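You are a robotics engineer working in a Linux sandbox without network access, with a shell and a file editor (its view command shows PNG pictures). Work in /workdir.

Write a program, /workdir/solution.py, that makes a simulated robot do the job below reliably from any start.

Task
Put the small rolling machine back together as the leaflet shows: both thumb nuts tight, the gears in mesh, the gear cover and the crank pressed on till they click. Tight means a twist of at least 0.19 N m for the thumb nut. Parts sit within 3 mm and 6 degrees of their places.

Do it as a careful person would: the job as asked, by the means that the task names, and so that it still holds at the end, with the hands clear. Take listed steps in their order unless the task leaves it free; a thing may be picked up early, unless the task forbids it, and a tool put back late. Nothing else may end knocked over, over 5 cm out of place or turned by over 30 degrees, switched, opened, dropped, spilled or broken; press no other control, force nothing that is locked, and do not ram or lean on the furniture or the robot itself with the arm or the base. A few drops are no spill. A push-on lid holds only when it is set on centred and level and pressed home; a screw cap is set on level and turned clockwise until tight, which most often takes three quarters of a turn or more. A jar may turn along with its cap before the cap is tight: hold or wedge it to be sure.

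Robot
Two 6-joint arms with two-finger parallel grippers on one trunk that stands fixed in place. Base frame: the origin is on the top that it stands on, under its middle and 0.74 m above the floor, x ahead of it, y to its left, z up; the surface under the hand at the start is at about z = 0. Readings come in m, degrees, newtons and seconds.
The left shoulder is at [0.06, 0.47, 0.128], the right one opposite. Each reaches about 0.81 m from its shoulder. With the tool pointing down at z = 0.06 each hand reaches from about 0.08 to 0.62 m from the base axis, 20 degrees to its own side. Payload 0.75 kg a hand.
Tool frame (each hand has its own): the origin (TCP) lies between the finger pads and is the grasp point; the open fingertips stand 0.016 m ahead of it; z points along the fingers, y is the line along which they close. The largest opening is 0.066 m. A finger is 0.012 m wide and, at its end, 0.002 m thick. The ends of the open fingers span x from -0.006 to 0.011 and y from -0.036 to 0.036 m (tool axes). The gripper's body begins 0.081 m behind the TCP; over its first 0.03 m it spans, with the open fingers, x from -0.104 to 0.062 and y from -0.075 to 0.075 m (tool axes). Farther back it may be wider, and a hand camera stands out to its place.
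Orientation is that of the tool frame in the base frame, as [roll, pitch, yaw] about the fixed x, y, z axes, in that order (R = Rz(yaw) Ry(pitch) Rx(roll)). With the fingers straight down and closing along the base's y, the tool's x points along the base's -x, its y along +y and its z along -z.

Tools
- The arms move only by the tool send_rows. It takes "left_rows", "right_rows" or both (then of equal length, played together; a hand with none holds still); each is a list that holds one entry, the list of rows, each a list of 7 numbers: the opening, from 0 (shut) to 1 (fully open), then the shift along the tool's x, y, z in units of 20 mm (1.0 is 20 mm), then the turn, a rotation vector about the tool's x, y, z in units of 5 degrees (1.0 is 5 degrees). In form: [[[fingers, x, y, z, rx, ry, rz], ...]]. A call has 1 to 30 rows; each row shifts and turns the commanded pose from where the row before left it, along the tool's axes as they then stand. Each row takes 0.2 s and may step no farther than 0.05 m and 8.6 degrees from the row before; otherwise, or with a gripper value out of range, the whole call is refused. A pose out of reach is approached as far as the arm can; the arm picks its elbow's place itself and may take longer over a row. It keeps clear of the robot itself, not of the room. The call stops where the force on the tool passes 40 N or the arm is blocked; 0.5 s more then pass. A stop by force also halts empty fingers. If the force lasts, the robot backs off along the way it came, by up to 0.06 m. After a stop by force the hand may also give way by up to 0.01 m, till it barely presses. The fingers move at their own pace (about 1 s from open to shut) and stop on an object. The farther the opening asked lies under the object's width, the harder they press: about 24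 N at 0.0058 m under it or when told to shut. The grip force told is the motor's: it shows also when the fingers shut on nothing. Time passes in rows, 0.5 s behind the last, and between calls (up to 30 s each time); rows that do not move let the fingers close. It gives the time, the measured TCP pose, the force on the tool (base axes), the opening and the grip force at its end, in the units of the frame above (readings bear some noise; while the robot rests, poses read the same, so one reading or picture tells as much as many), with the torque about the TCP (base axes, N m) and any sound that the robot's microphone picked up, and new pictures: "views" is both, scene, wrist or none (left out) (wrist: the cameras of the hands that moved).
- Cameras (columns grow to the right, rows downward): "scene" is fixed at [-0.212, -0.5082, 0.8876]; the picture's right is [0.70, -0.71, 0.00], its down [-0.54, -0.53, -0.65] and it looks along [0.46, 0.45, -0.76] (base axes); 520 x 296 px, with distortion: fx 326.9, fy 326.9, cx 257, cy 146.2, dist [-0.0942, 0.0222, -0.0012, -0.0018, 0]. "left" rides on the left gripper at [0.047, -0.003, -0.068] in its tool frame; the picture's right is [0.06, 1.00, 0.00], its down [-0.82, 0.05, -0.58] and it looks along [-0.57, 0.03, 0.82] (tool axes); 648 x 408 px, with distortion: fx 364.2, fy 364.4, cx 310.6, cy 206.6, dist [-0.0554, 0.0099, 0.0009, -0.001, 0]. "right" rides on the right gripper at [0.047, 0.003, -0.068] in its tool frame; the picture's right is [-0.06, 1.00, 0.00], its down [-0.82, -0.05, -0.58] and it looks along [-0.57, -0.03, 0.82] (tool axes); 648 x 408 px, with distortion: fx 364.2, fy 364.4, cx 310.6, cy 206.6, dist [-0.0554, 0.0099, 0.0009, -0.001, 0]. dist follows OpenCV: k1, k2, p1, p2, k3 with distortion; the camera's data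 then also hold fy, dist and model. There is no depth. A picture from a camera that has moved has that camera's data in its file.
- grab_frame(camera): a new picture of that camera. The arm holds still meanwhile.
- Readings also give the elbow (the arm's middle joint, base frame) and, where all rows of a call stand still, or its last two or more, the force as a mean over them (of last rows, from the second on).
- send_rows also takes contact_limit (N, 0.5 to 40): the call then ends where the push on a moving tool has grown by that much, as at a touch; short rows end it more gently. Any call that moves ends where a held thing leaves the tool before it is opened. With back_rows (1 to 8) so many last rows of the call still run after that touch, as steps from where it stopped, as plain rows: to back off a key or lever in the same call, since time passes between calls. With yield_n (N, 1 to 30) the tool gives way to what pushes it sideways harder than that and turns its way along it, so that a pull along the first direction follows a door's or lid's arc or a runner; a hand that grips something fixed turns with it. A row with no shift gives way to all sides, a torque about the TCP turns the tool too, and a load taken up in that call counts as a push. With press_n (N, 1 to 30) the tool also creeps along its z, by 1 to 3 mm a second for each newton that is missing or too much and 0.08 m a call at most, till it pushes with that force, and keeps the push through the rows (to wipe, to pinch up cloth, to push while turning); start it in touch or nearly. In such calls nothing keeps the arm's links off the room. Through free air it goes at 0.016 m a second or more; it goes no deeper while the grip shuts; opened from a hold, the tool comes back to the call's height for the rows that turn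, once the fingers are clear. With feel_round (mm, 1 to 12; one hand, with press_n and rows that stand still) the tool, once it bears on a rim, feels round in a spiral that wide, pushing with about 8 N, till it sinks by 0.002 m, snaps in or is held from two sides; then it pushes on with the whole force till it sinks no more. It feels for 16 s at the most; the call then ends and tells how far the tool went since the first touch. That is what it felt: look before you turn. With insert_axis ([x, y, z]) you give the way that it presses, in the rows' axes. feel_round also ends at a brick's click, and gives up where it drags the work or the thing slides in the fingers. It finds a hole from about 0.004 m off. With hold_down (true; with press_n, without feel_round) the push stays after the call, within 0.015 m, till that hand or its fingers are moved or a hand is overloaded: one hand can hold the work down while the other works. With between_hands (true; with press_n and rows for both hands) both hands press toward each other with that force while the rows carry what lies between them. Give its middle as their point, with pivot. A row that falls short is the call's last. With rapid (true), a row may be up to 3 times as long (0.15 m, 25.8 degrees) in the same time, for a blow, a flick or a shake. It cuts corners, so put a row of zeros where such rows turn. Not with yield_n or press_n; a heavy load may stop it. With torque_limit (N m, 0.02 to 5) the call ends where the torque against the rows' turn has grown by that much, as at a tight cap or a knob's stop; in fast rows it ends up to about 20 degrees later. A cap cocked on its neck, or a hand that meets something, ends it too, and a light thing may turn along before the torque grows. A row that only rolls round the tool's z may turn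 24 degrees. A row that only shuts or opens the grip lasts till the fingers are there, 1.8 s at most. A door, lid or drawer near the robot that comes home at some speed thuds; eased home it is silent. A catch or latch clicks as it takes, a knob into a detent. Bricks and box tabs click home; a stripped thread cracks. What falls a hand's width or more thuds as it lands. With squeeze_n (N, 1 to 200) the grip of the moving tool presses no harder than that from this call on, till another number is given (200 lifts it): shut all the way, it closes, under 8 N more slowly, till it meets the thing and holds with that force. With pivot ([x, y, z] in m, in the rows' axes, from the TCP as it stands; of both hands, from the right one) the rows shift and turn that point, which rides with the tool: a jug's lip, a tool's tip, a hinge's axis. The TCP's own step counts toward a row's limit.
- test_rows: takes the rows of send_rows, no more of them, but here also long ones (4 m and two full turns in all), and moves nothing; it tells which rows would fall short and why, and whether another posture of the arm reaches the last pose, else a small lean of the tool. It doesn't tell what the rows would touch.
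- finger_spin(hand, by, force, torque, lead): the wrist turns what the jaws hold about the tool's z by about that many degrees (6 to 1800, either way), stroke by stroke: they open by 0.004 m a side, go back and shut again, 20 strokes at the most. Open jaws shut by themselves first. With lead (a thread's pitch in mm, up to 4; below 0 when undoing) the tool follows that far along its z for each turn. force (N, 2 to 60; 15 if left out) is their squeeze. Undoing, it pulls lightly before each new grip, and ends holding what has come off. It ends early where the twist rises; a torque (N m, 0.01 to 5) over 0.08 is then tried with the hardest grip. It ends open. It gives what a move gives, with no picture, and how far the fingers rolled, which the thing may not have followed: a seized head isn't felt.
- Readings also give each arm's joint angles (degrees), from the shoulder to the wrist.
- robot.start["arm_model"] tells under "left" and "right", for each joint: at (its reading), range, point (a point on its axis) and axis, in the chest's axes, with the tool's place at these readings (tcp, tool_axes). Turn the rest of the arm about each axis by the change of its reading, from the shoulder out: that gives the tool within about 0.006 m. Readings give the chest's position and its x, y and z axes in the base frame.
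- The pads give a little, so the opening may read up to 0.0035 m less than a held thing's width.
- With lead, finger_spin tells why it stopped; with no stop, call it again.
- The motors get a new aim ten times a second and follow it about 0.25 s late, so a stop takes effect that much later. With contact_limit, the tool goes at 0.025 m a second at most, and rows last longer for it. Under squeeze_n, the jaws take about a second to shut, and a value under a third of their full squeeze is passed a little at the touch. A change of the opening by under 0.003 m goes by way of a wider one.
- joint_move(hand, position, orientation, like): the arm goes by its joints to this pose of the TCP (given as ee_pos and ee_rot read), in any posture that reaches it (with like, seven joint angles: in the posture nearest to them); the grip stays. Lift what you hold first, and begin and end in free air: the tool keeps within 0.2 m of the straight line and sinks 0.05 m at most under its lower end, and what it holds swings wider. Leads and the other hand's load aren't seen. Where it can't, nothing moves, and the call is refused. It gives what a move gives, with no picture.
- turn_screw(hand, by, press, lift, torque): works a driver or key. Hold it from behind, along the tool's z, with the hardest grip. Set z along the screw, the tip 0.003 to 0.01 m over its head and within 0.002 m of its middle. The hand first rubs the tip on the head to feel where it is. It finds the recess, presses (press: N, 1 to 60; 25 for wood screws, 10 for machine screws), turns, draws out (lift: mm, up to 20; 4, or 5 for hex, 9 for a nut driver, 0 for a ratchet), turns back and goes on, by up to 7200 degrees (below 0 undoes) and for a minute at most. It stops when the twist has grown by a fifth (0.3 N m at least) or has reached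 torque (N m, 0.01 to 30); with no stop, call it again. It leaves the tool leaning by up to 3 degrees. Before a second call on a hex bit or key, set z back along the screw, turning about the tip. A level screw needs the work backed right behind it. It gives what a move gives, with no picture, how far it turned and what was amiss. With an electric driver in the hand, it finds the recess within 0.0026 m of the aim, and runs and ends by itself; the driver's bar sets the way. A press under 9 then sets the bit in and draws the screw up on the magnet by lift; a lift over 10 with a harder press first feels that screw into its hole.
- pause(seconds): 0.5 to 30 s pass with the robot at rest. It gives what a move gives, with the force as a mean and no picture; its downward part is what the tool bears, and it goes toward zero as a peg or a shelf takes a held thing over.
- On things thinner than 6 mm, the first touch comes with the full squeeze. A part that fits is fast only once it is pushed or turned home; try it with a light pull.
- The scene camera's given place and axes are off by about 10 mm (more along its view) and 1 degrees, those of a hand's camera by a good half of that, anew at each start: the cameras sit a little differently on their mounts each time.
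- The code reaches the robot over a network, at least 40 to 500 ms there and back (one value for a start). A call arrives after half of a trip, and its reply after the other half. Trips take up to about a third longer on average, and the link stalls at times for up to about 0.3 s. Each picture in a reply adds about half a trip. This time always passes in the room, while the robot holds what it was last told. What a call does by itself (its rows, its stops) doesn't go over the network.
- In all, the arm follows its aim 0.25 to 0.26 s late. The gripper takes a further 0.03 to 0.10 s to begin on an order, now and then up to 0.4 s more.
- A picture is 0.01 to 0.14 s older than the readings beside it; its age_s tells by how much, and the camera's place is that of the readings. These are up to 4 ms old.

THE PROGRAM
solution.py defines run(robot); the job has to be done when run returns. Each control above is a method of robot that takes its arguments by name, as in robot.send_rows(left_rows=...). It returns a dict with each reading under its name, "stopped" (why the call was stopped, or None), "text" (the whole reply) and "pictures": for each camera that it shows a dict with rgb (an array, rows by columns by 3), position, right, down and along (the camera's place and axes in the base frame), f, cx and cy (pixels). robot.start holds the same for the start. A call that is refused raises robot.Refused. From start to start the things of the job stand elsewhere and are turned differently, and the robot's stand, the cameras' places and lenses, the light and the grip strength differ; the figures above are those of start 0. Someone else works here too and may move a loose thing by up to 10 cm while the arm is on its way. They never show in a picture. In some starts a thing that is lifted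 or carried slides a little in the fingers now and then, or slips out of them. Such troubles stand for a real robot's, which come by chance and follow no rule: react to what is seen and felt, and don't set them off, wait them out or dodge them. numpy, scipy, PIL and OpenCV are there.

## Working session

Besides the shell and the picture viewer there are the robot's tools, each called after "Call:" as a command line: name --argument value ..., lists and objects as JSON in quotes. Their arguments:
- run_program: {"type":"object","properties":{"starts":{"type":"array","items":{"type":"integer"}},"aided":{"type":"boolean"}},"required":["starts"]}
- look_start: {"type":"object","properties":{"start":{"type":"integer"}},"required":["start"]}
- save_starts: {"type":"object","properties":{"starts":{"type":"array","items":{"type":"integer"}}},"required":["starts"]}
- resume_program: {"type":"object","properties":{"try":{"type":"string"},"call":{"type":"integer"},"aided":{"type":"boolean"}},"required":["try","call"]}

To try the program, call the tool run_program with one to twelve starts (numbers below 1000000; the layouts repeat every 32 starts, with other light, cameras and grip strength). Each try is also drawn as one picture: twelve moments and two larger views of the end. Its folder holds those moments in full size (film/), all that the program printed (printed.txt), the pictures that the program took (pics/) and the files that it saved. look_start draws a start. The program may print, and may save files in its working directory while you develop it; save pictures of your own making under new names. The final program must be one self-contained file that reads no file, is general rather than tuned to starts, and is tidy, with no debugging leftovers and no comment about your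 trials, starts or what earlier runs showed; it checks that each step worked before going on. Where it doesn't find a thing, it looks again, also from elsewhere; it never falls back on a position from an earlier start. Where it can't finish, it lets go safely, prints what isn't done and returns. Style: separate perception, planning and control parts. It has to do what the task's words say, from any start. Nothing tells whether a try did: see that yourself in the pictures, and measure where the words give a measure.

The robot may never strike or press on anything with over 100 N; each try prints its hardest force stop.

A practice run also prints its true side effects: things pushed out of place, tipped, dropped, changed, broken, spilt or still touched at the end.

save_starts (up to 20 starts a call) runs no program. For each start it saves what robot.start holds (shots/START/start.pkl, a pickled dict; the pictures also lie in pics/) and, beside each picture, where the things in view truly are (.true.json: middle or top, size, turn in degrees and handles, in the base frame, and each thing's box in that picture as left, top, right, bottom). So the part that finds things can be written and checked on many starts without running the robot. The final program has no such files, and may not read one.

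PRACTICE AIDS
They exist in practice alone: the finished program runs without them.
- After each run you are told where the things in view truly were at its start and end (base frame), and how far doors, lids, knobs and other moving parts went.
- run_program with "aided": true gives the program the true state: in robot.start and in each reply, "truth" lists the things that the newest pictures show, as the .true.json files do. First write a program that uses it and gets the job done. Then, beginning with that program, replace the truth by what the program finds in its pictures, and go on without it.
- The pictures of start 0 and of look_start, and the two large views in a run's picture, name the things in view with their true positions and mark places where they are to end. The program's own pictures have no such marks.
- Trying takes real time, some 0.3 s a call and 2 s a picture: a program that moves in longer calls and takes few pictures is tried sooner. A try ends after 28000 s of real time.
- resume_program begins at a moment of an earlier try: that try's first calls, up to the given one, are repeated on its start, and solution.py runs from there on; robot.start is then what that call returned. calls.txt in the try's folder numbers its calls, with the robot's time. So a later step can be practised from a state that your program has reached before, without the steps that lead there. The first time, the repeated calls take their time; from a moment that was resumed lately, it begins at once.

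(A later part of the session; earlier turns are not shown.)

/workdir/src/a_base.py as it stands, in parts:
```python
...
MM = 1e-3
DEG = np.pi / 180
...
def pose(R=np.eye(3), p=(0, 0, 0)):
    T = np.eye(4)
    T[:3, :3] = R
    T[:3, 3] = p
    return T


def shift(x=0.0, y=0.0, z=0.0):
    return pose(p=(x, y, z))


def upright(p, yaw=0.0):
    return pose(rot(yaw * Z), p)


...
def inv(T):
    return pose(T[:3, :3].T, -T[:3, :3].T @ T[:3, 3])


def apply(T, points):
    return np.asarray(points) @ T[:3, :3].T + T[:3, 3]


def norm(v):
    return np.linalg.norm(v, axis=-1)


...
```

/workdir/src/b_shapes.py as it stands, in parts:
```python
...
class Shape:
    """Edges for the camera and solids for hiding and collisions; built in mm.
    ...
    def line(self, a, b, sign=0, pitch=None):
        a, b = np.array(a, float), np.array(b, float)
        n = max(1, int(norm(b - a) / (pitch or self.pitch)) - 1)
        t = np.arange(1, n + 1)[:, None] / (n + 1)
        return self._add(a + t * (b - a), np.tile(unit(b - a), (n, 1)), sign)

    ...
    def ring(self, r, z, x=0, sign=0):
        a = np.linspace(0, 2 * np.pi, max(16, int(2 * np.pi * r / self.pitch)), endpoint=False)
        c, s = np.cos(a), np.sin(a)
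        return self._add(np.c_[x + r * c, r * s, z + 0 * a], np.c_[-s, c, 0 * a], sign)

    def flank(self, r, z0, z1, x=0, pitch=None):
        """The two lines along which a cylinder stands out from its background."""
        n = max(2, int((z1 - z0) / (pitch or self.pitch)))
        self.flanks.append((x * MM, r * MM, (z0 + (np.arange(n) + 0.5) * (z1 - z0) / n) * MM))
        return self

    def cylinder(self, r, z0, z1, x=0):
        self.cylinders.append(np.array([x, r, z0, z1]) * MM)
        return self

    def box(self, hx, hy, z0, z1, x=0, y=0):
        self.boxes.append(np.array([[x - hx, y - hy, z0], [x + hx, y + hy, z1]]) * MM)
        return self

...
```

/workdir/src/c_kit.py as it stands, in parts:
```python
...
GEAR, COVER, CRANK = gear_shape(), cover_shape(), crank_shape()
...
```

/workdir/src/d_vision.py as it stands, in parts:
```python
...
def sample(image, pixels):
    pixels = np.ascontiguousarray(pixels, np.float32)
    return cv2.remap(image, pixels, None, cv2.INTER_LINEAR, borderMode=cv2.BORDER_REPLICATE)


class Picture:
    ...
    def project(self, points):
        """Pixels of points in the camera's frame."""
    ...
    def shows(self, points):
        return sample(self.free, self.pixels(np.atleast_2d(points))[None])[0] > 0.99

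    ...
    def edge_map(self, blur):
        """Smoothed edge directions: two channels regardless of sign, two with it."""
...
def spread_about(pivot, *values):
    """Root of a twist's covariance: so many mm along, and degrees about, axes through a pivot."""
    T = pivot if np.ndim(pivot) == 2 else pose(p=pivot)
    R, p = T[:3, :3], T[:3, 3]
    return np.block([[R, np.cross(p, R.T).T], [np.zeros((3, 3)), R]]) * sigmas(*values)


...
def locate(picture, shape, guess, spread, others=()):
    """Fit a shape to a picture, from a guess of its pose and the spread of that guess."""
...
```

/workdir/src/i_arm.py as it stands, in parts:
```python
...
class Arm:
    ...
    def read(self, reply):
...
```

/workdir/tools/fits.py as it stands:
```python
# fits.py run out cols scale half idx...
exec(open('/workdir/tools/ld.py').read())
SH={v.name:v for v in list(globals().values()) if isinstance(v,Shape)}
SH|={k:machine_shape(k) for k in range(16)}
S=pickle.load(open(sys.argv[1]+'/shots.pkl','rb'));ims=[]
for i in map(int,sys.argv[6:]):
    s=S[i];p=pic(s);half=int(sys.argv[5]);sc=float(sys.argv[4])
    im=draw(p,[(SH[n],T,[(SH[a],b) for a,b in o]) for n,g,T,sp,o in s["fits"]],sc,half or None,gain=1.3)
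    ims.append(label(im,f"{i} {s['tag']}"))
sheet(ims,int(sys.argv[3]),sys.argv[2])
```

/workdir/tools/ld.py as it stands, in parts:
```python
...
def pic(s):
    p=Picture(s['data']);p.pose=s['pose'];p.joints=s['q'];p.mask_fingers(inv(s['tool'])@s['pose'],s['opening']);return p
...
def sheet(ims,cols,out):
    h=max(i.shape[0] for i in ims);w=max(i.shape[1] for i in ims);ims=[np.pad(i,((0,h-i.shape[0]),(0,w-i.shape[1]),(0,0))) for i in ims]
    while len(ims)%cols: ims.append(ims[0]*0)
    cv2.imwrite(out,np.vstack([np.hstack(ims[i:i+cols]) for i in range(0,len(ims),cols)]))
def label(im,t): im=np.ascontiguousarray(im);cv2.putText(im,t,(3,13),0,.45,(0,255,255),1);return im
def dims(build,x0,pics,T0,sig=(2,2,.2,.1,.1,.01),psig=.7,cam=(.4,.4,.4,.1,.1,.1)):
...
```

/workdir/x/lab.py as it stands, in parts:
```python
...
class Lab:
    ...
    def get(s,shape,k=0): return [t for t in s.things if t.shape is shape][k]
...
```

View /workdir/v/a.png

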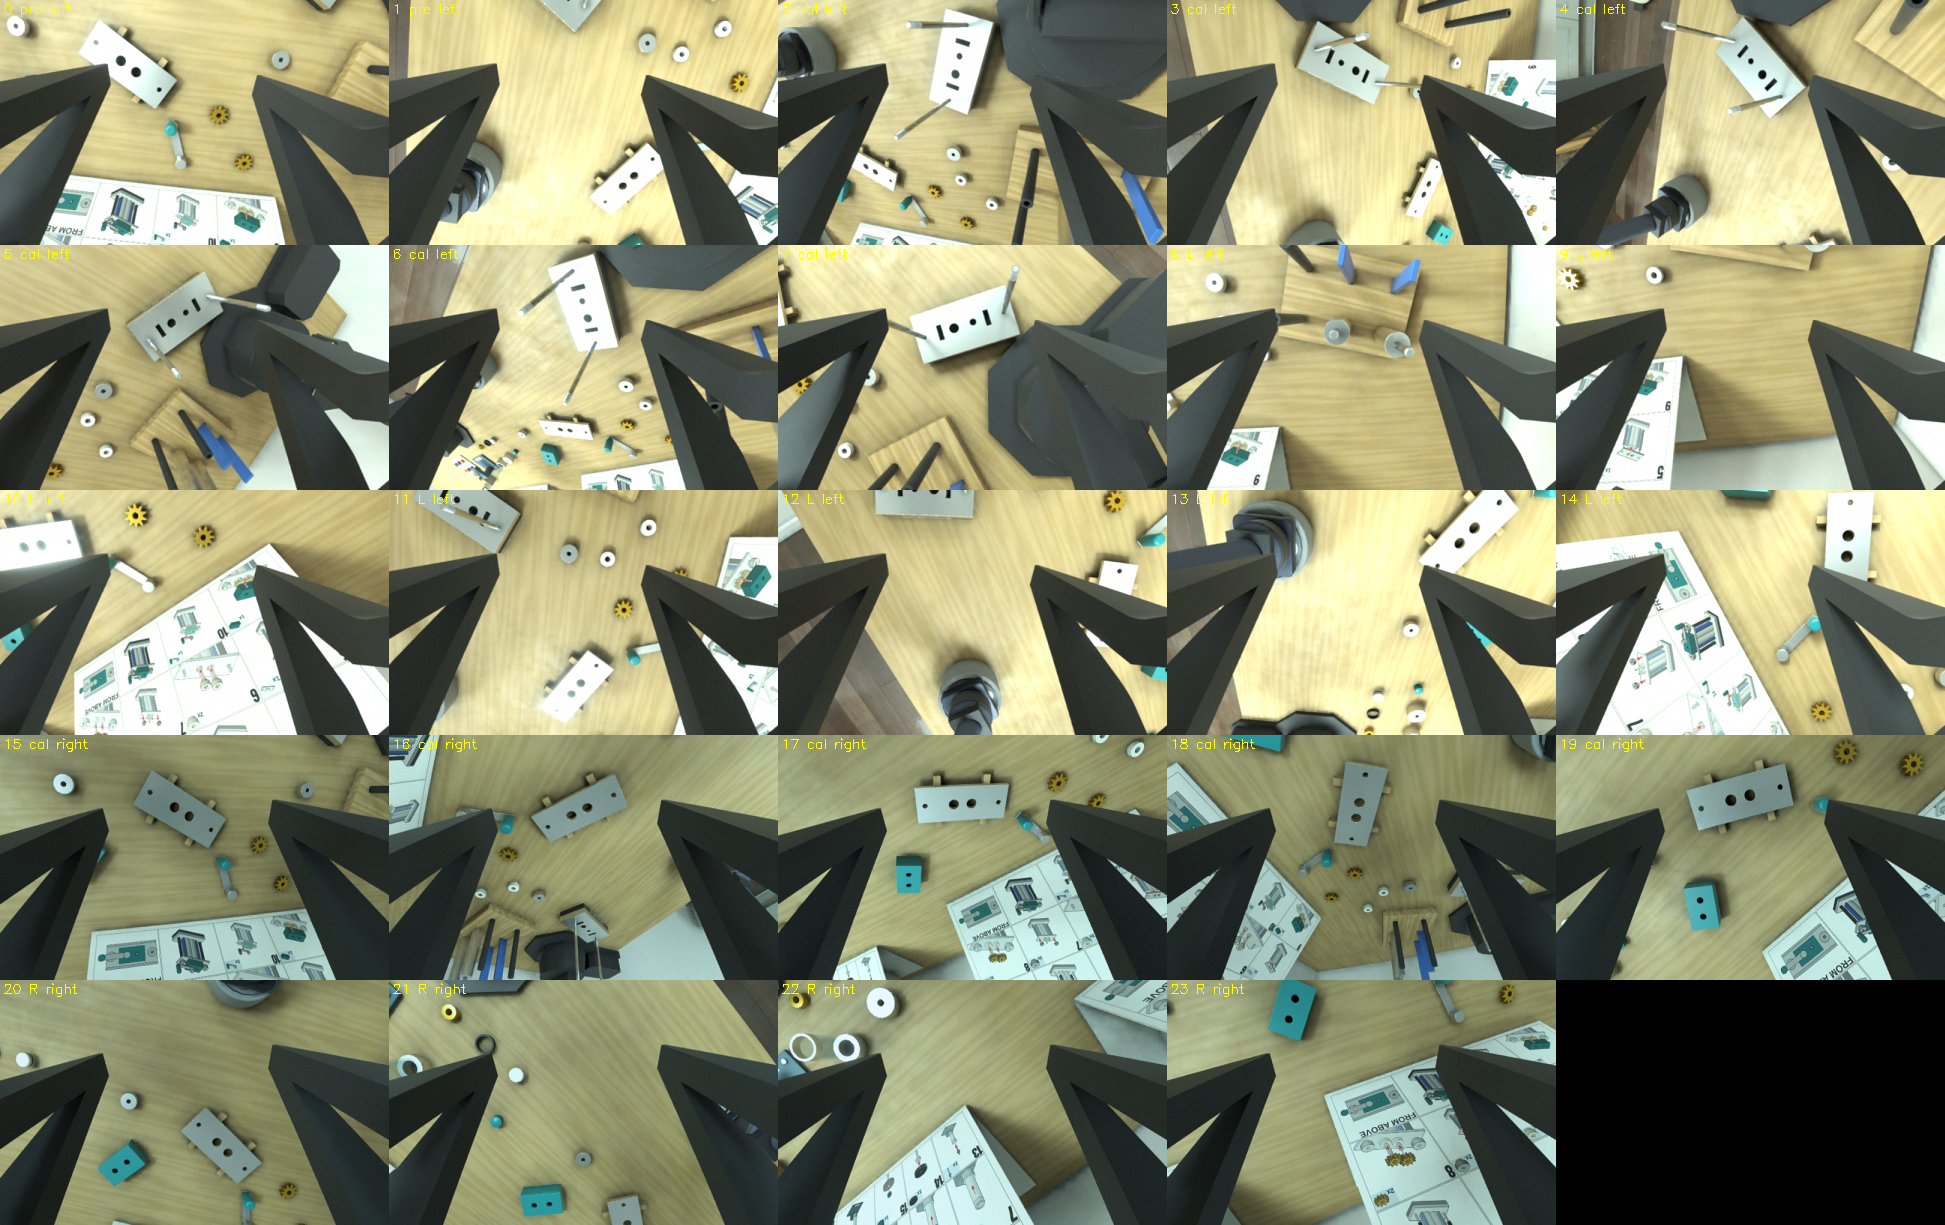

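View /workdir/start0/pics/000_scene.png

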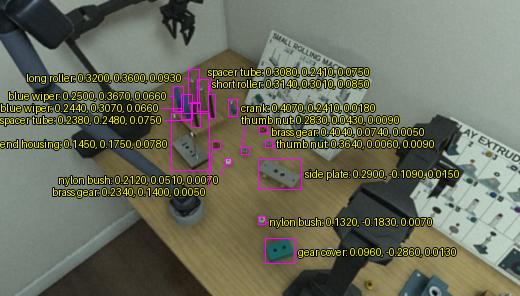

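```bash
cd /workdir && ls shots/0 shots/0/pics; python - <<'E'
import json,glob,numpy as np,collections
np.set_printoptions(precision=3,suppress=True,linewidth=200)
JOB={'end housing','long roller','short roller','blue wiper','spacer tube','side plate','nylon bush','thumb nut','brass gear','gear cover','crank'}
names=collections.Counter()
for s in range(32):
    T=[]
    for f in glob.glob(f'shots/{s}/**/*.true.json',recursive=True):
        d=json.load(open(f));d=d if isinstance(d,list) else d.get('things',d)
        for t in d:
            if not any(t['name']==u['name'] and t.get('centre')==u.get('centre') for u in T): T.append(t)
    for t in T: names[t['name']]+=1
    J=[t for t in T if t['name'] in JOB];O=[t for t in T if t['name'] not in JOB and 'centre' in t and 'leaf' not in t['name']]
    d=sorted((np.linalg.norm(np.subtract(a['centre'][:2],b['centre'][:2])),a['name'],b['name']) for a in J for b in O)
    lf=[(t['centre'][:2],t['yaw']) for t in T if 'leaf' in t['name']]
    H=[t for t in J if t['name']=='end housing']
    print(s,len(J),H and (H[0]['centre'][:2],round(H[0]['yaw'])),'maxy %.3f'%max(t['centre'][1] for t in J),d and ('%.3f'%d[0][0],)+d[0][1:],lf)
print(names);print(T[0])
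E
```

```text
shots/0:
pics
start.pkl

shots/0/pics:
000_left.json
000_left.png
000_left.true.json
000_right.json
000_right.png
000_right.true.json
000_scene.json
000_scene.png
000_scene.true.json
0 16 ([0.145, 0.175], 84) maxy 0.367 [] []
1 16 ([0.266, 0.06], -100) maxy 0.415 [] []
2 15 ([0.201, 0.124], -76) maxy 0.501 ('0.311', 'thumb nut', 'clear barrel') []
3 16 ([0.109, 0.181], -26) maxy 0.421 [] []
4 13 ([0.235, 0.121], 15) maxy 0.366 ('0.000', 'side plate', 'pine rest') [([0.567, 0.108], -91.0)]
5 16 ([0.185, 0.114], -74) maxy 0.503 [] []
6 16 ([0.295, 0.129], 84) maxy 0.406 [] []
7 16 ([0.282, 0.131], -104) maxy 0.400 [] []
8 15 ([0.231, 0.139], -173) maxy 0.376 ('0.000', 'side plate', 'pine rest') []
9 15 ([0.088, 0.144], -91) maxy 0.362 ('0.000', 'side plate', 'pine rest') []
10 16 ([0.193, 0.013], -94) maxy 0.370 [] []
11 16 ([0.389, 0.188], -155) maxy 0.443 [] []
12 16 ([0.081, 0.303], -29) maxy 0.506 [] []
13 16 ([0.312, 0.095], 80) maxy 0.385 [] []
14 16 ([0.258, 0.059], 38) maxy 0.360 [] []
15 16 ([0.111, 0.175], -152) maxy 0.386 [] []
16 16 ([0.235, 0.057], 24) maxy 0.418 [] []
17 16 ([0.25, 0.141], -95) maxy 0.422 [] []
18 16 ([0.332, 0.062], -19) maxy 0.381 [] []
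19 16 ([0.399, 0.272], 95) maxy 0.433 [] []
20 15 ([0.251, 0.093], 74) maxy 0.442 ('0.211', 'thumb nut', 'clear barrel') []
21 16 ([0.255, 0.031], -78) maxy 0.338 [] []
22 16 ([0.318, 0.026], 80) maxy 0.398 [] []
23 13 ([0.268, 0.107], -74) maxy 0.366 ('0.182', 'brass gear', 'teal end cap') []
24 16 ([0.193, -0.032], 66) maxy 0.413 [] []
25 16 ([0.3, 0.112], -76) maxy 0.455 [] []
26 16 ([0.107, 0.258], -113) maxy 0.348 [] []
27 16 ([0.121, 0.18], 166) maxy 0.344 [] []
28 15 ([0.248, 0.122], -97) maxy 0.391 ('0.000', 'side plate', 'pine rest') []
29 16 ([0.32, 0.119], 65) maxy 0.391 [] []
30 15 ([0.122, 0.146], 6) maxy 0.516 [] [([0.514, -0.6], -90.0)]
31 15 ([0.144, 0.088], 3) maxy 0.393 ('0.319', 'nylon bush', 'clear barrel') []
Counter({'blue wiper': 64, 'spacer tube': 64, 'thumb nut': 63, 'brass gear': 61, 'nylon bush': 58, 'end housing': 32, 'short roller': 32, 'side plate': 32, 'long roller': 31, 'gear cover': 31, 'crank': 31, 'clear barrel': 4, 'pine rest': 4, 'rolling machine leaflet': 1, 'pine parts block': 1, 'knurled head': 1, 'teal end cap': 1, 'extruder leaflet': 1})
{'name': 'end housing', 'centre': [0.144, 0.088, 0.078], 'size': [0.132, 0.066, 0.156], 'yaw': 3.0, 'tilt': 0, 'foot_top_z': [0.0, 0.156], 'box': [222, 127, 265, 186]}
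```

```bash
cd /workdir && python - <<'E'
import cv2,numpy as np,glob
ims=[cv2.resize(cv2.imread(glob.glob(f'shots/{s}/**/*scene.png',recursive=True)[0]),None,fx=.75,fy=.75,interpolation=cv2.INTER_AREA) for s in range(0,32,2)]
cv2.imwrite('v/a.png',np.vstack([np.hstack(ims[i:i+4]) for i in range(0,16,4)]))
E
```

```text
(no output)
```

View /workdir/v/a.png

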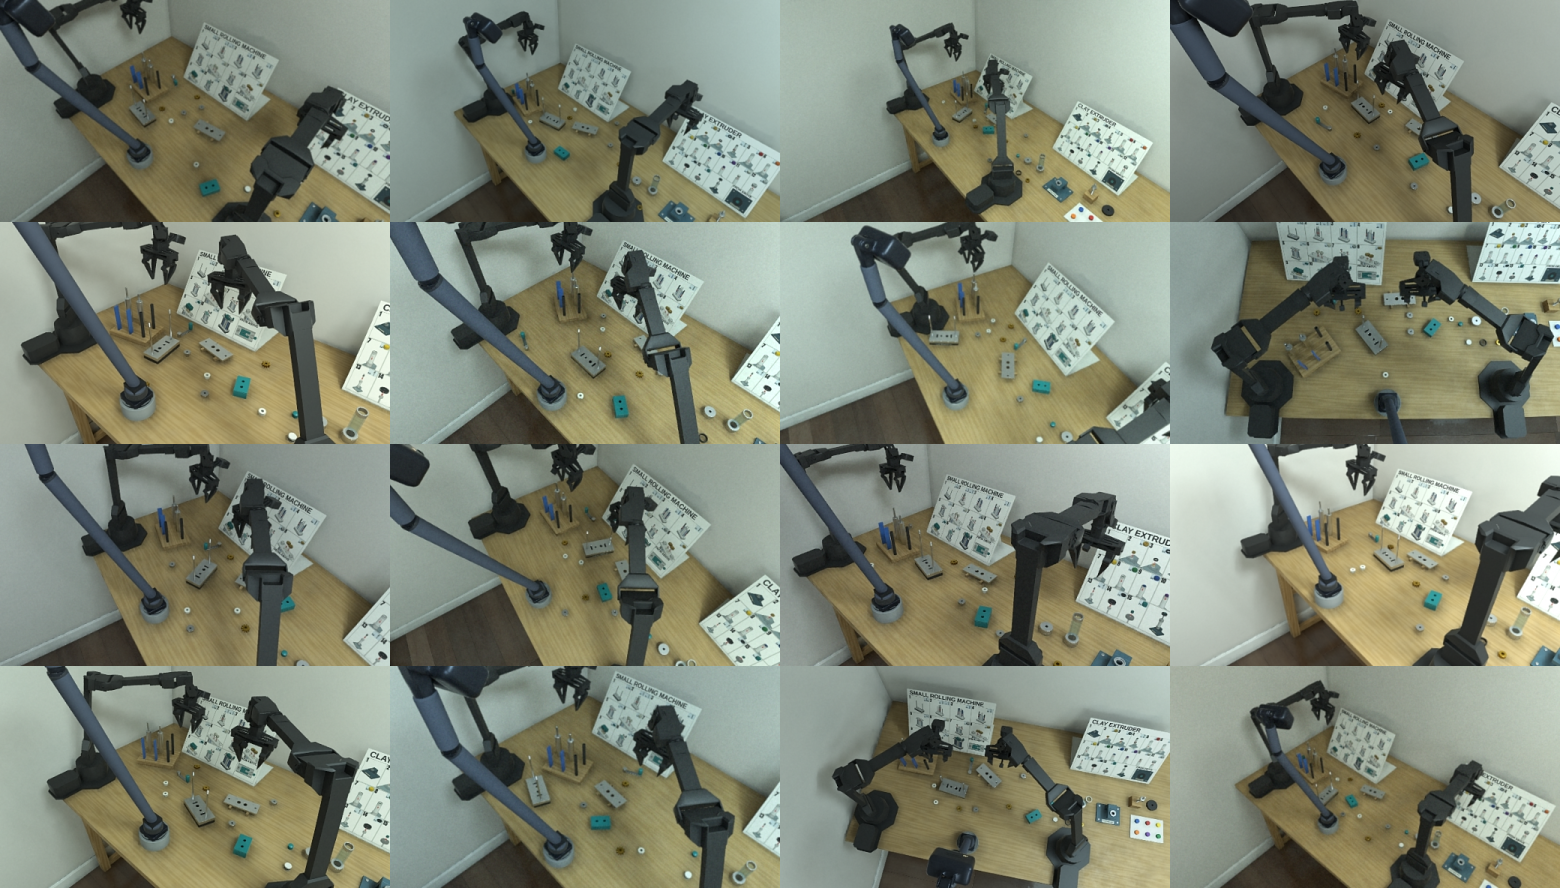

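```bash
cd /workdir && python - <<'E'
import pickle,numpy as np
for s in (0,12,19,22,24,26,31):
    S=pickle.load(open(f'runs/031_start{s}/shots.pkl','rb'));T={}
    for sh in S:
        for t in sh['truth']: T[(t['name'],tuple(t.get('centre',())))]=t
    JOB={'end housing','long roller','short roller','blue wiper','spacer tube','side plate','nylon bush','thumb nut','brass gear','gear cover','crank'}
    print(s,[(t['name'],t.get('centre'),t.get('yaw')) + ((t['size'],) if s==0 else ()) for t in T.values() if t['name'] not in JOB])
E
```

```text
0 []
12 []
19 []
22 []
24 []
26 []
31 [('rolling machine leaflet', [0.517, 0.118, 0.133], -88.0), ('pine rest', [0.314, -0.059, 0.006], -67.0), ('white piston', [0.14, -0.39, 0.008], -90.0), ('pine parts block', [0.23, 0.31, 0.02], -90.0)]
```

```bash
cd /workdir && cat > tools/t_free.py <<'E'
exec(open('/workdir/tools/ld.py').read())
c=.003
gx,gy=np.meshgrid(np.arange(-.2,.8,c),np.arange(-.6,.8,c),indexing='ij');G=np.dstack([gx,gy,0*gx])
out=[]
for st in (0,12,19,22,24,26,31):
    S=pickle.load(open(f'runs/031_start{st}/shots.pkl','rb'));yes=np.zeros(gx.shape);no=yes.copy();best=yes.copy();col=np.zeros(gx.shape+(3,))
    for s in S:
        if s['tag']=='pre': continue
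        p=pic(s);L=cv2.GaussianBlur(p.light,(0,0),1.0)+1e-3
        u,v=np.log(L[...,0]/L[...,1]),np.log(L[...,2]/L[...,1])
        e=norm(p.edge_map(1)[...,:2])
        wood=((v<-.4)&(v>-1.7)&(u>-.25)&(u<.5)&(L[...,1]>.03)).astype(np.float32)
        cam=apply(inv(p.pose),G);px=p.project(cam);q=(p.pose[2,3]/norm(cam)**2)*(sample(p.free,px)>.99)*(cam[...,2]>.5*norm(cam))
        q*=q>1.2
        w=sample(wood,px)>.99;yes+=(q>0)&w;no+=(q>0)&~w
        m=q>best;best[m]=q[m];col[m]=sample(p.rgb,px)[m]
    im=np.dstack([0*yes,(yes>0)*160+(yes>no)*90,(yes==0)*(no>0)*255]).astype(np.uint8)
    out.append(np.vstack([label(col[::-1,::-1,::-1].astype(np.uint8),str(st)),im[::-1,::-1]]))
sheet(out,4,'v/a.png')
E
python tools/t_free.py
```

```text
(no output)
```

View /workdir/v/a.png

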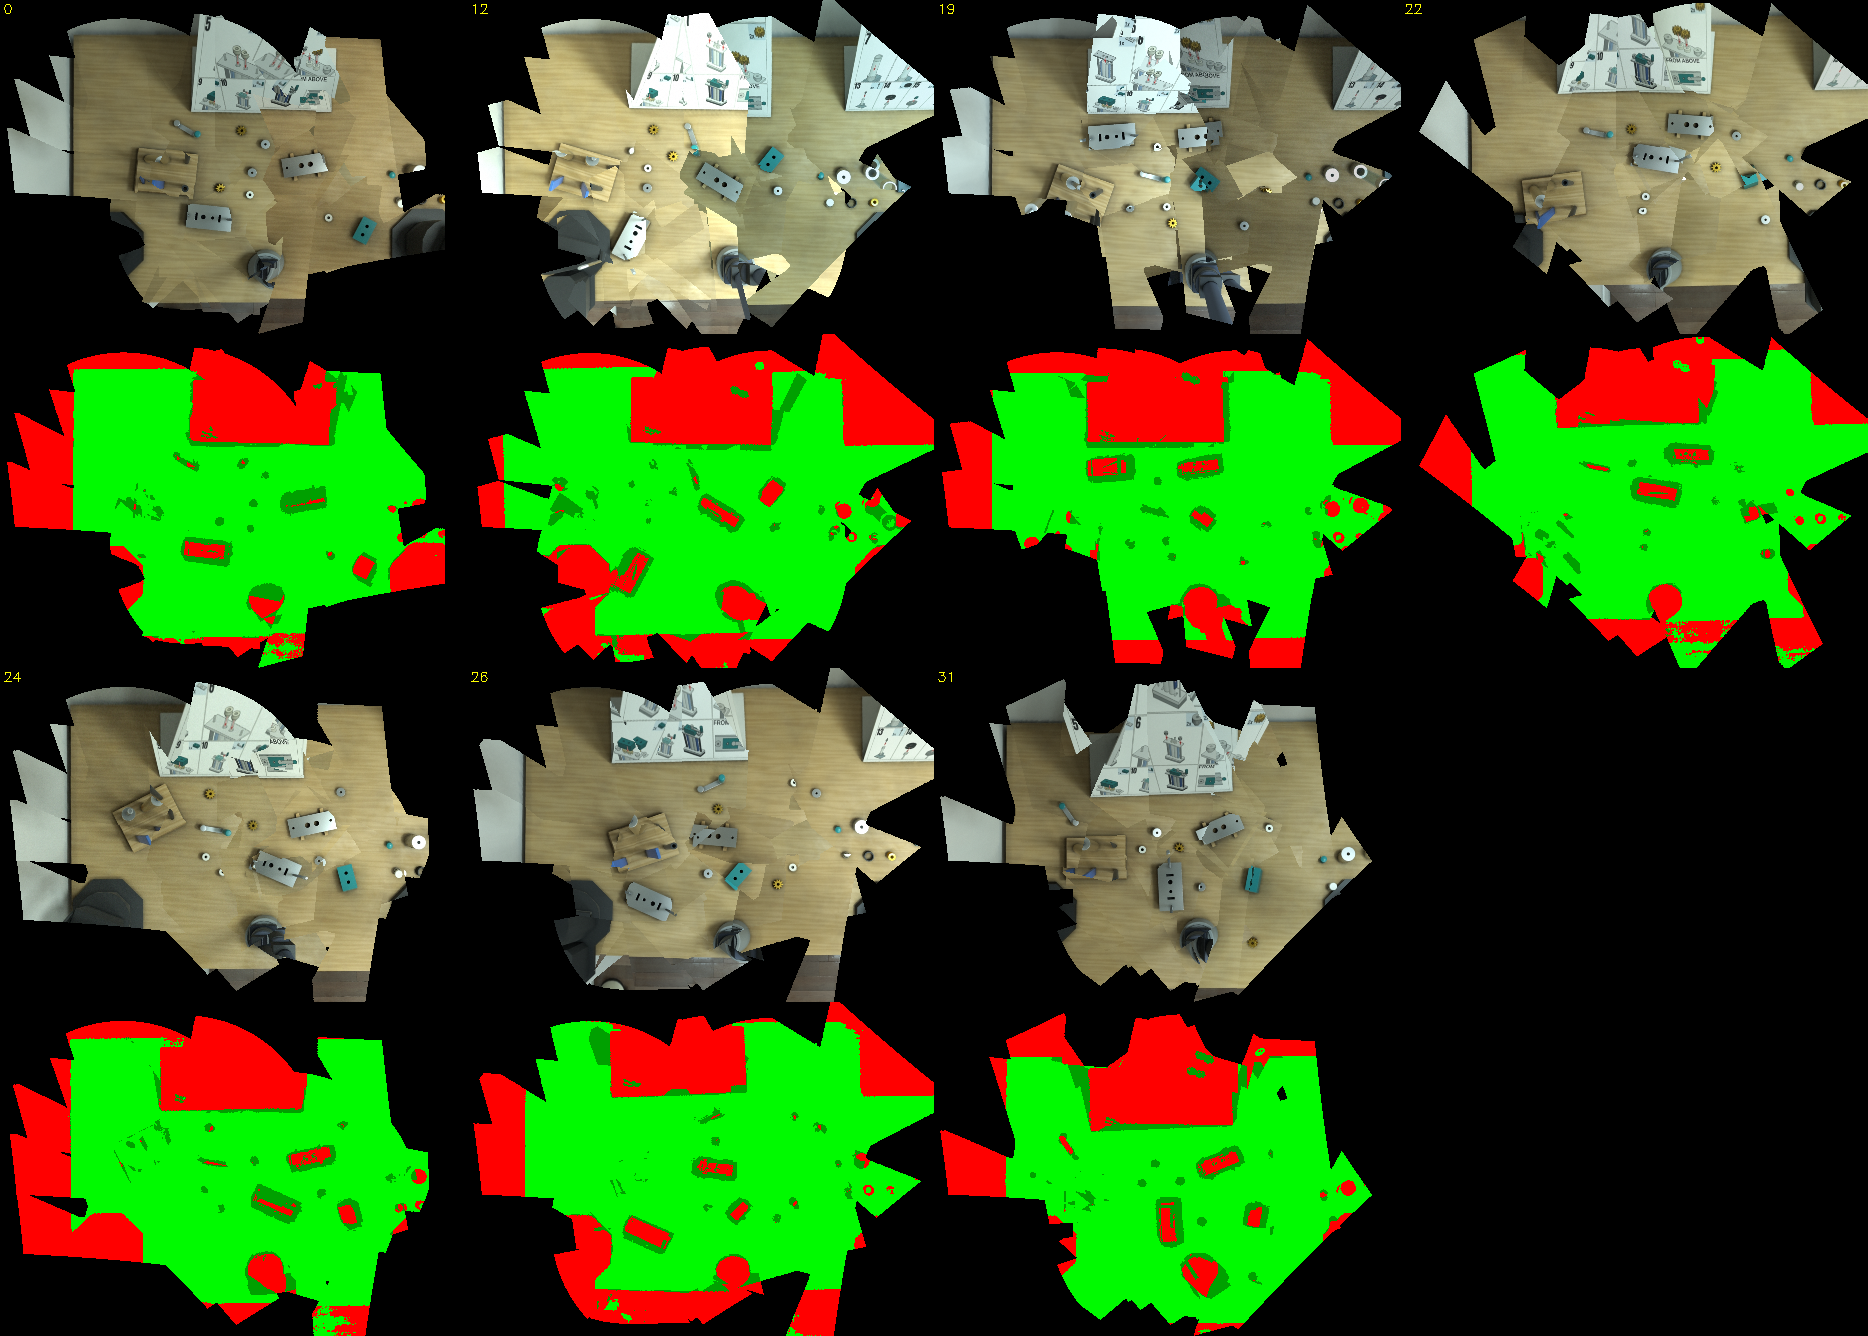

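```bash
cd /workdir
python - <<'E'
exec(open('/workdir/tools/ld.py').read())
for s in (0,1,5,12,19):
    T=json.load(open(f'shots/{s}/pics/000_scene.true.json'));T=T if isinstance(T,list) else T['things']
    P=[t for t in T if t['name'] in('long roller','short roller','blue wiper','spacer tube')]
    c=np.mean([t['centre'] for t in P],0);F=upright([*c[:2],0],P[0]['yaw']*DEG)
    print([(t['name'][:7],*np.round(apply(inv(F),t['centre'])[:2]/MM).astype(int).tolist(),t['yaw'],t['foot_top_z'][0]) for t in P])
    print([(t['name'],t['size'],t['yaw']) for t in T if t['name'] in('side plate','pine rest','crank')])
for r in ('030_start17',):
    S=pickle.load(open(f'runs/{r}/shots.pkl','rb'))
    for i,s in enumerate(S): print(i,s['tag'],[f[0] for f in s['fits']])
E
```

```text
[('long ro', -60, 35, -96.0, 0.009), ('short r', -1, 35, -96.0, 0.009), ('blue wi', -60, -35, -96.0, 0.006), ('spacer ', 60, 35, -96.0, 0.02), ('blue wi', 1, -35, -96.0, 0.006), ('spacer ', 60, -35, -96.0, 0.02)]
[('side plate', [0.132, 0.054, 0.006], -80.0), ('crank', [0.083, 0.018, 0.036], -120.0)]
[('long ro', -60, 35, -71.0, 0.009), ('short r', 0, 35, -71.0, 0.009), ('blue wi', -60, -35, -71.0, 0.006), ('spacer ', 60, 35, -71.0, 0.02), ('blue wi', -1, -35, -71.0, 0.006), ('spacer ', 60, -35, -71.0, 0.02)]
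[('side plate', [0.132, 0.054, 0.006], -107.0), ('crank', [0.083, 0.018, 0.036], 95.0)]
[('long ro', -59, 35, -90.0, 0.009), ('short r', 1, 35, -90.0, 0.009), ('blue wi', -62, -35, -90.0, 0.006), ('spacer ', 61, 35, -90.0, 0.02), ('blue wi', 0, -35, -90.0, 0.006), ('spacer ', 61, -35, -90.0, 0.02)]
[('side plate', [0.132, 0.054, 0.006], -89.0), ('crank', [0.083, 0.018, 0.036], 97.0)]
[('long ro', -61, 35, -107.0, 0.009), ('short r', -1, 35, -107.0, 0.009), ('blue wi', -61, -35, -107.0, 0.006), ('spacer ', 60, 35, -107.0, 0.02), ('blue wi', 4, -35, -107.0, 0.006), ('spacer ', 59, -35, -107.0, 0.02)]
[('side plate', [0.132, 0.054, 0.006], -122.0), ('crank', [0.083, 0.018, 0.036], -162.0)]
[('long ro', -61, 35, -109.0, 0.009), ('short r', -1, 35, -109.0, 0.009), ('blue wi', -57, -34, -109.0, 0.006), ('spacer ', 60, 35, -109.0, 0.02), ('blue wi', -1, -35, -109.0, 0.006), ('spacer ', 60, -35, -109.0, 0.02)]
[('side plate', [0.132, 0.054, 0.006], -84.0), ('crank', [0.083, 0.018, 0.036], -105.0)]
0  ['gear cover', 13]
1 pressed []
2 after []
3 m []
4  [14]
5  ['crank']
6  ['crank']
7  ['crank']
8  ['crank', 14]
9  ['crank', 14]
10 pressed []
11 after []
12 m []
13 m []
```

```bash
cd /workdir && python tools/fits.py runs/030_start17 v/a.png 3 2.2 150 5 6 7 8 9 && python - <<'E'
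exec(open('/workdir/tools/ld.py').read())
S=pickle.load(open('runs/030_start17/shots.pkl','rb'))
a=cv2.imread('v/a.png');b=cv2.resize(np.array(S[12]['data']['rgb'])[0:260,190:450,::-1],(660,660),interpolation=cv2.INTER_CUBIC);a[660:,1320:]=b;cv2.imwrite('v/a.png',a)
E
```

```text
(no output)
```

View /workdir/v/a.png

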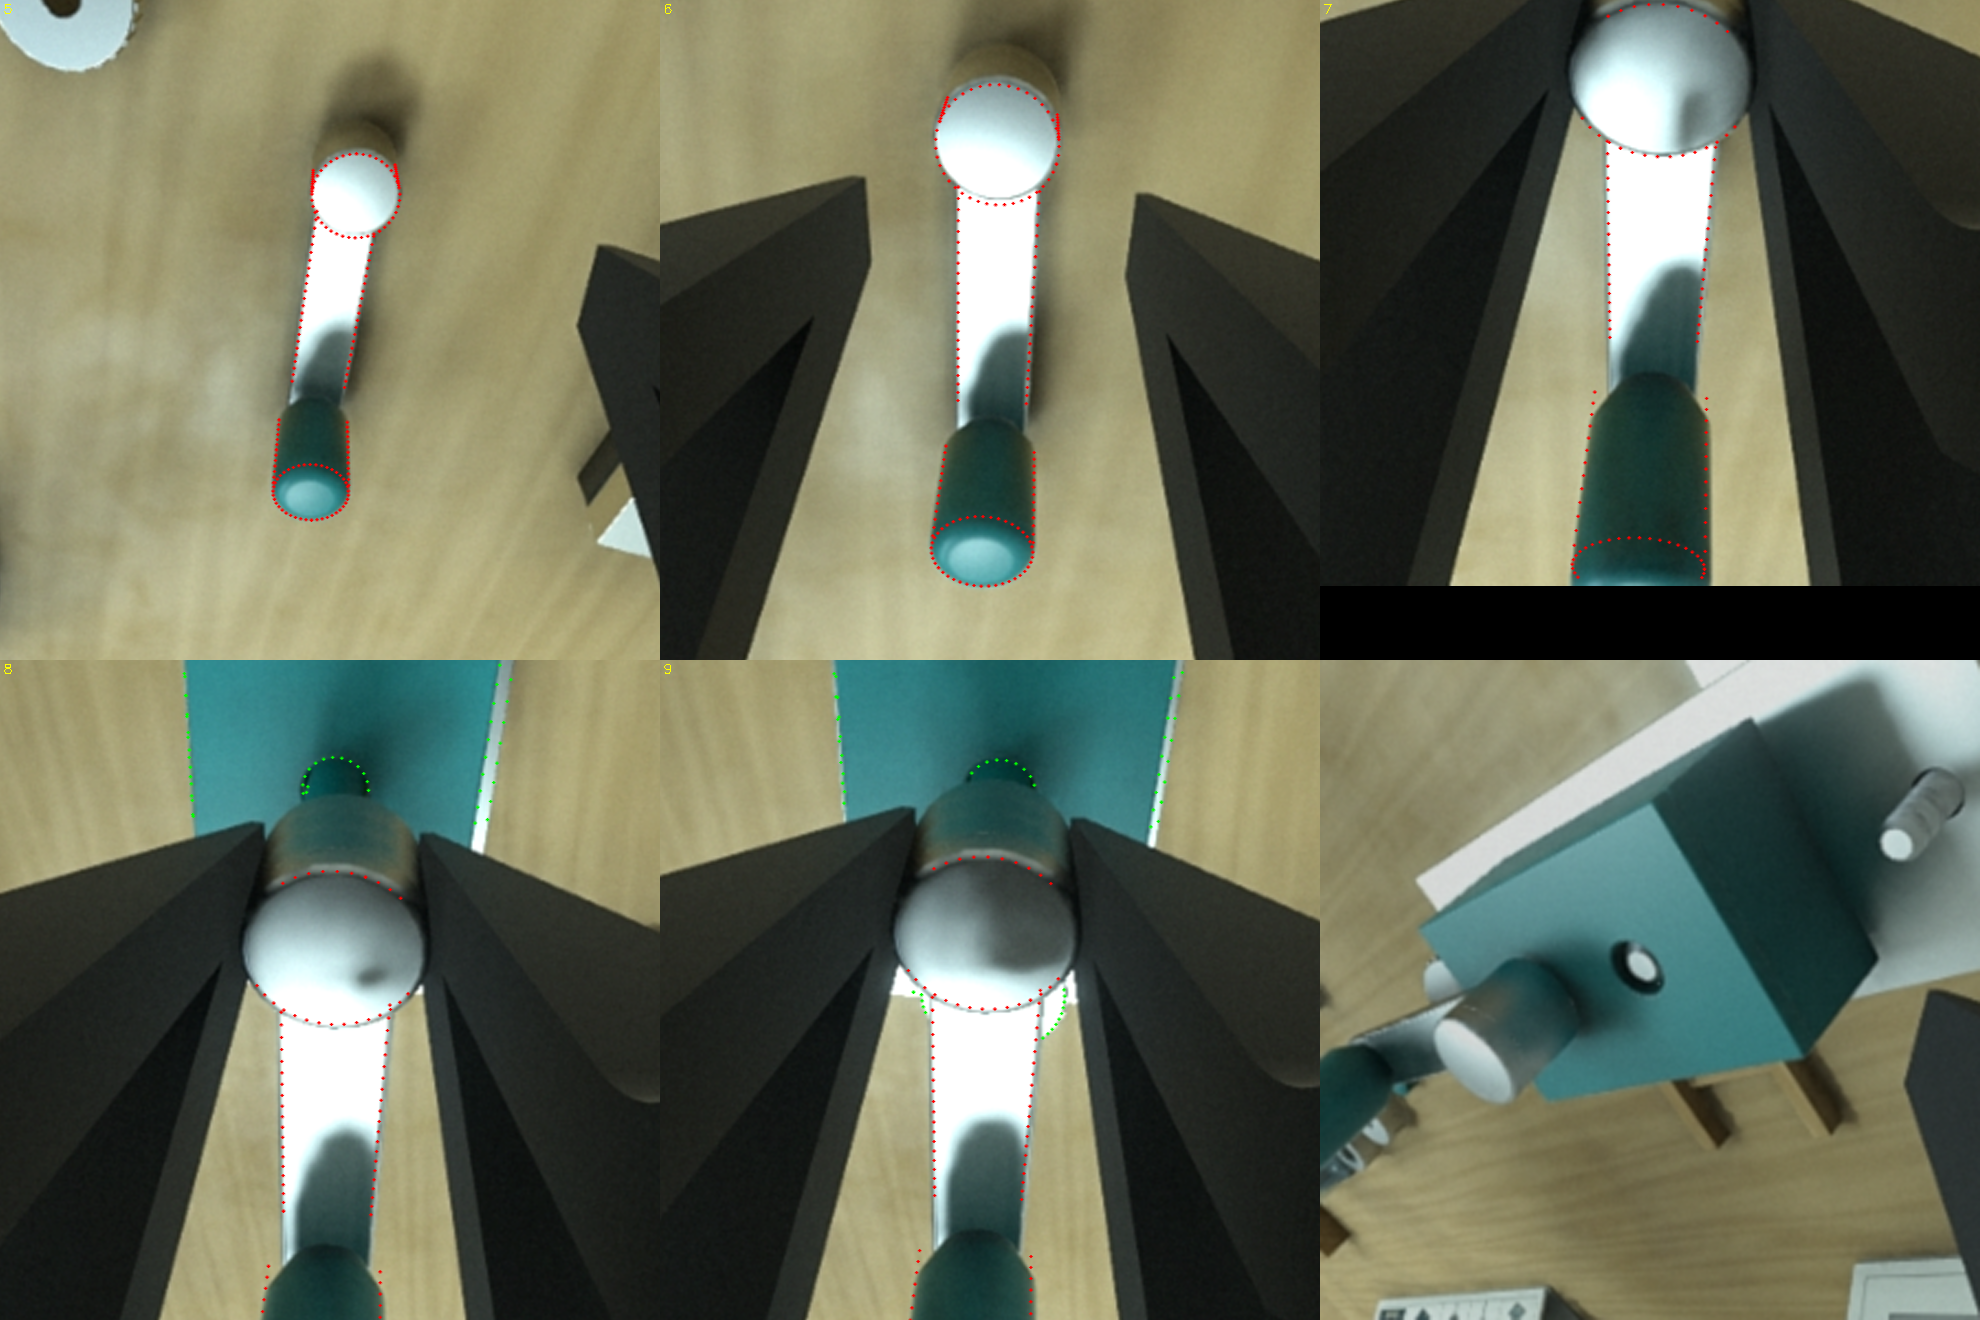

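```bash
cd /workdir && cat > tools/t_crank.py <<'E'
exec(open('/workdir/tools/ld.py').read())
def build(r1,z1,rf,w,za,kx,kr,r2,z2):
    s=Shape('c',1.3).cylinder(8.3,0,17).ring(r1,z1).flank(rf,2,16)
    s.cylinder(8,4,33,kx).ring(r2,z2,kx).flank(kr,12,32,kx,2).box(32,6.4,0,3.5,40)
    return s.line((9,w,za),(56,w,za),pitch=2).line((9,-w,za),(56,-w,za),pitch=2)
x0=(8.6,17.6,8.9,7,4,65.2,8.9,8.7,34.4)
S=pickle.load(open('runs/030_start17/shots.pkl','rb'))
dims(build,x0,[pic(S[5]),pic(S[6])],S[6]['fits'][0][2],cam=(.7,.7,.7,.2,.2,.2))
for st in (0,12,19,22,24,26,31):
    S=pickle.load(open(f'runs/031_start{st}/shots.pkl','rb'));t=[t for s in S for t in s['truth'] if t['name']=='crank'][0]
    T=upright([*t['centre'][:2],0],t['yaw']*DEG)@shift(-.0327);P=[]
    for s in S[8:]:
        if s['side']=='left':
            p=pic(s)
            if p.shows(apply(T,CRANK.corners)).mean()>.8: P.append(p)
    if P:
        f=locate(P[0],CRANK,T,spread_about([0,0,0],8,8,1,.1,.1,3));dims(build,x0,P,f.pose,cam=(1,1,.7,.2,.2,.3))
E
python tools/t_crank.py
```

```text
x [ 8.45 17.99  8.27  6.44  3.68 65.22  8.99  8.85 34.37] sd [0.05 0.55 0.06 0.04 0.54 0.47 0.05 0.06 0.48] sup [0.77 0.82] pose [134.01 152.49  -2.4   -0.1   -0.34 -86.31]
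x [ 8.84 17.79  8.59  6.51  4.87 65.33  8.34  9.   33.75] sd [0.05 0.45 0.06 0.04 0.48 0.18 0.06 0.05 0.46] sup [0.9  0.69] pose [ 426.9   268.86   -0.49   -0.05   -0.08 -120.02]
x [ 8.52 17.7   8.33  6.5   4.52 64.44  8.75  9.25 33.56] sd [0.06 0.59 0.07 0.05 0.54 0.31 0.07 0.08 0.58] sup [0.87] pose [ 277.73  175.8    -3.      0.07   -0.02 -104.81]
x [ 8.7  18.5   8.6   6.59  4.34 64.71  8.73  8.49 33.94] sd [0.03 0.4  0.05 0.03 0.42 0.12 0.04 0.04 0.4 ] sup [0.73 0.88 0.86 0.8 ] pose [ 406.35  242.8    -1.33   -0.06    0.14 -101.78]
x [ 8.56 18.25  8.24  6.55  4.24 64.97  8.74  8.58 34.6 ] sd [0.03 0.4  0.05 0.03 0.4  0.12 0.04 0.04 0.39] sup [0.87 0.9  0.94 0.82] pose [323.33 191.53  -1.93   0.02   0.1  -99.37]
x [ 8.65 18.01  8.17  6.95  3.59 65.18  8.87  8.39 35.66] sd [0.04 0.42 0.06 0.03 0.44 0.18 0.05 0.05 0.41] sup [0.81 0.83 0.92] pose [432.1   92.8   -0.6   -0.03   0.11 -64.69]
x [ 8.59 17.62  8.34  6.78  3.64 65.43  8.9   8.67 34.72] sd [0.04 0.48 0.05 0.03 0.48 0.15 0.07 0.05 0.5 ] sup [0.95 0.87] pose [335.02 378.32  -1.26   0.07   0.06  34.53]
```

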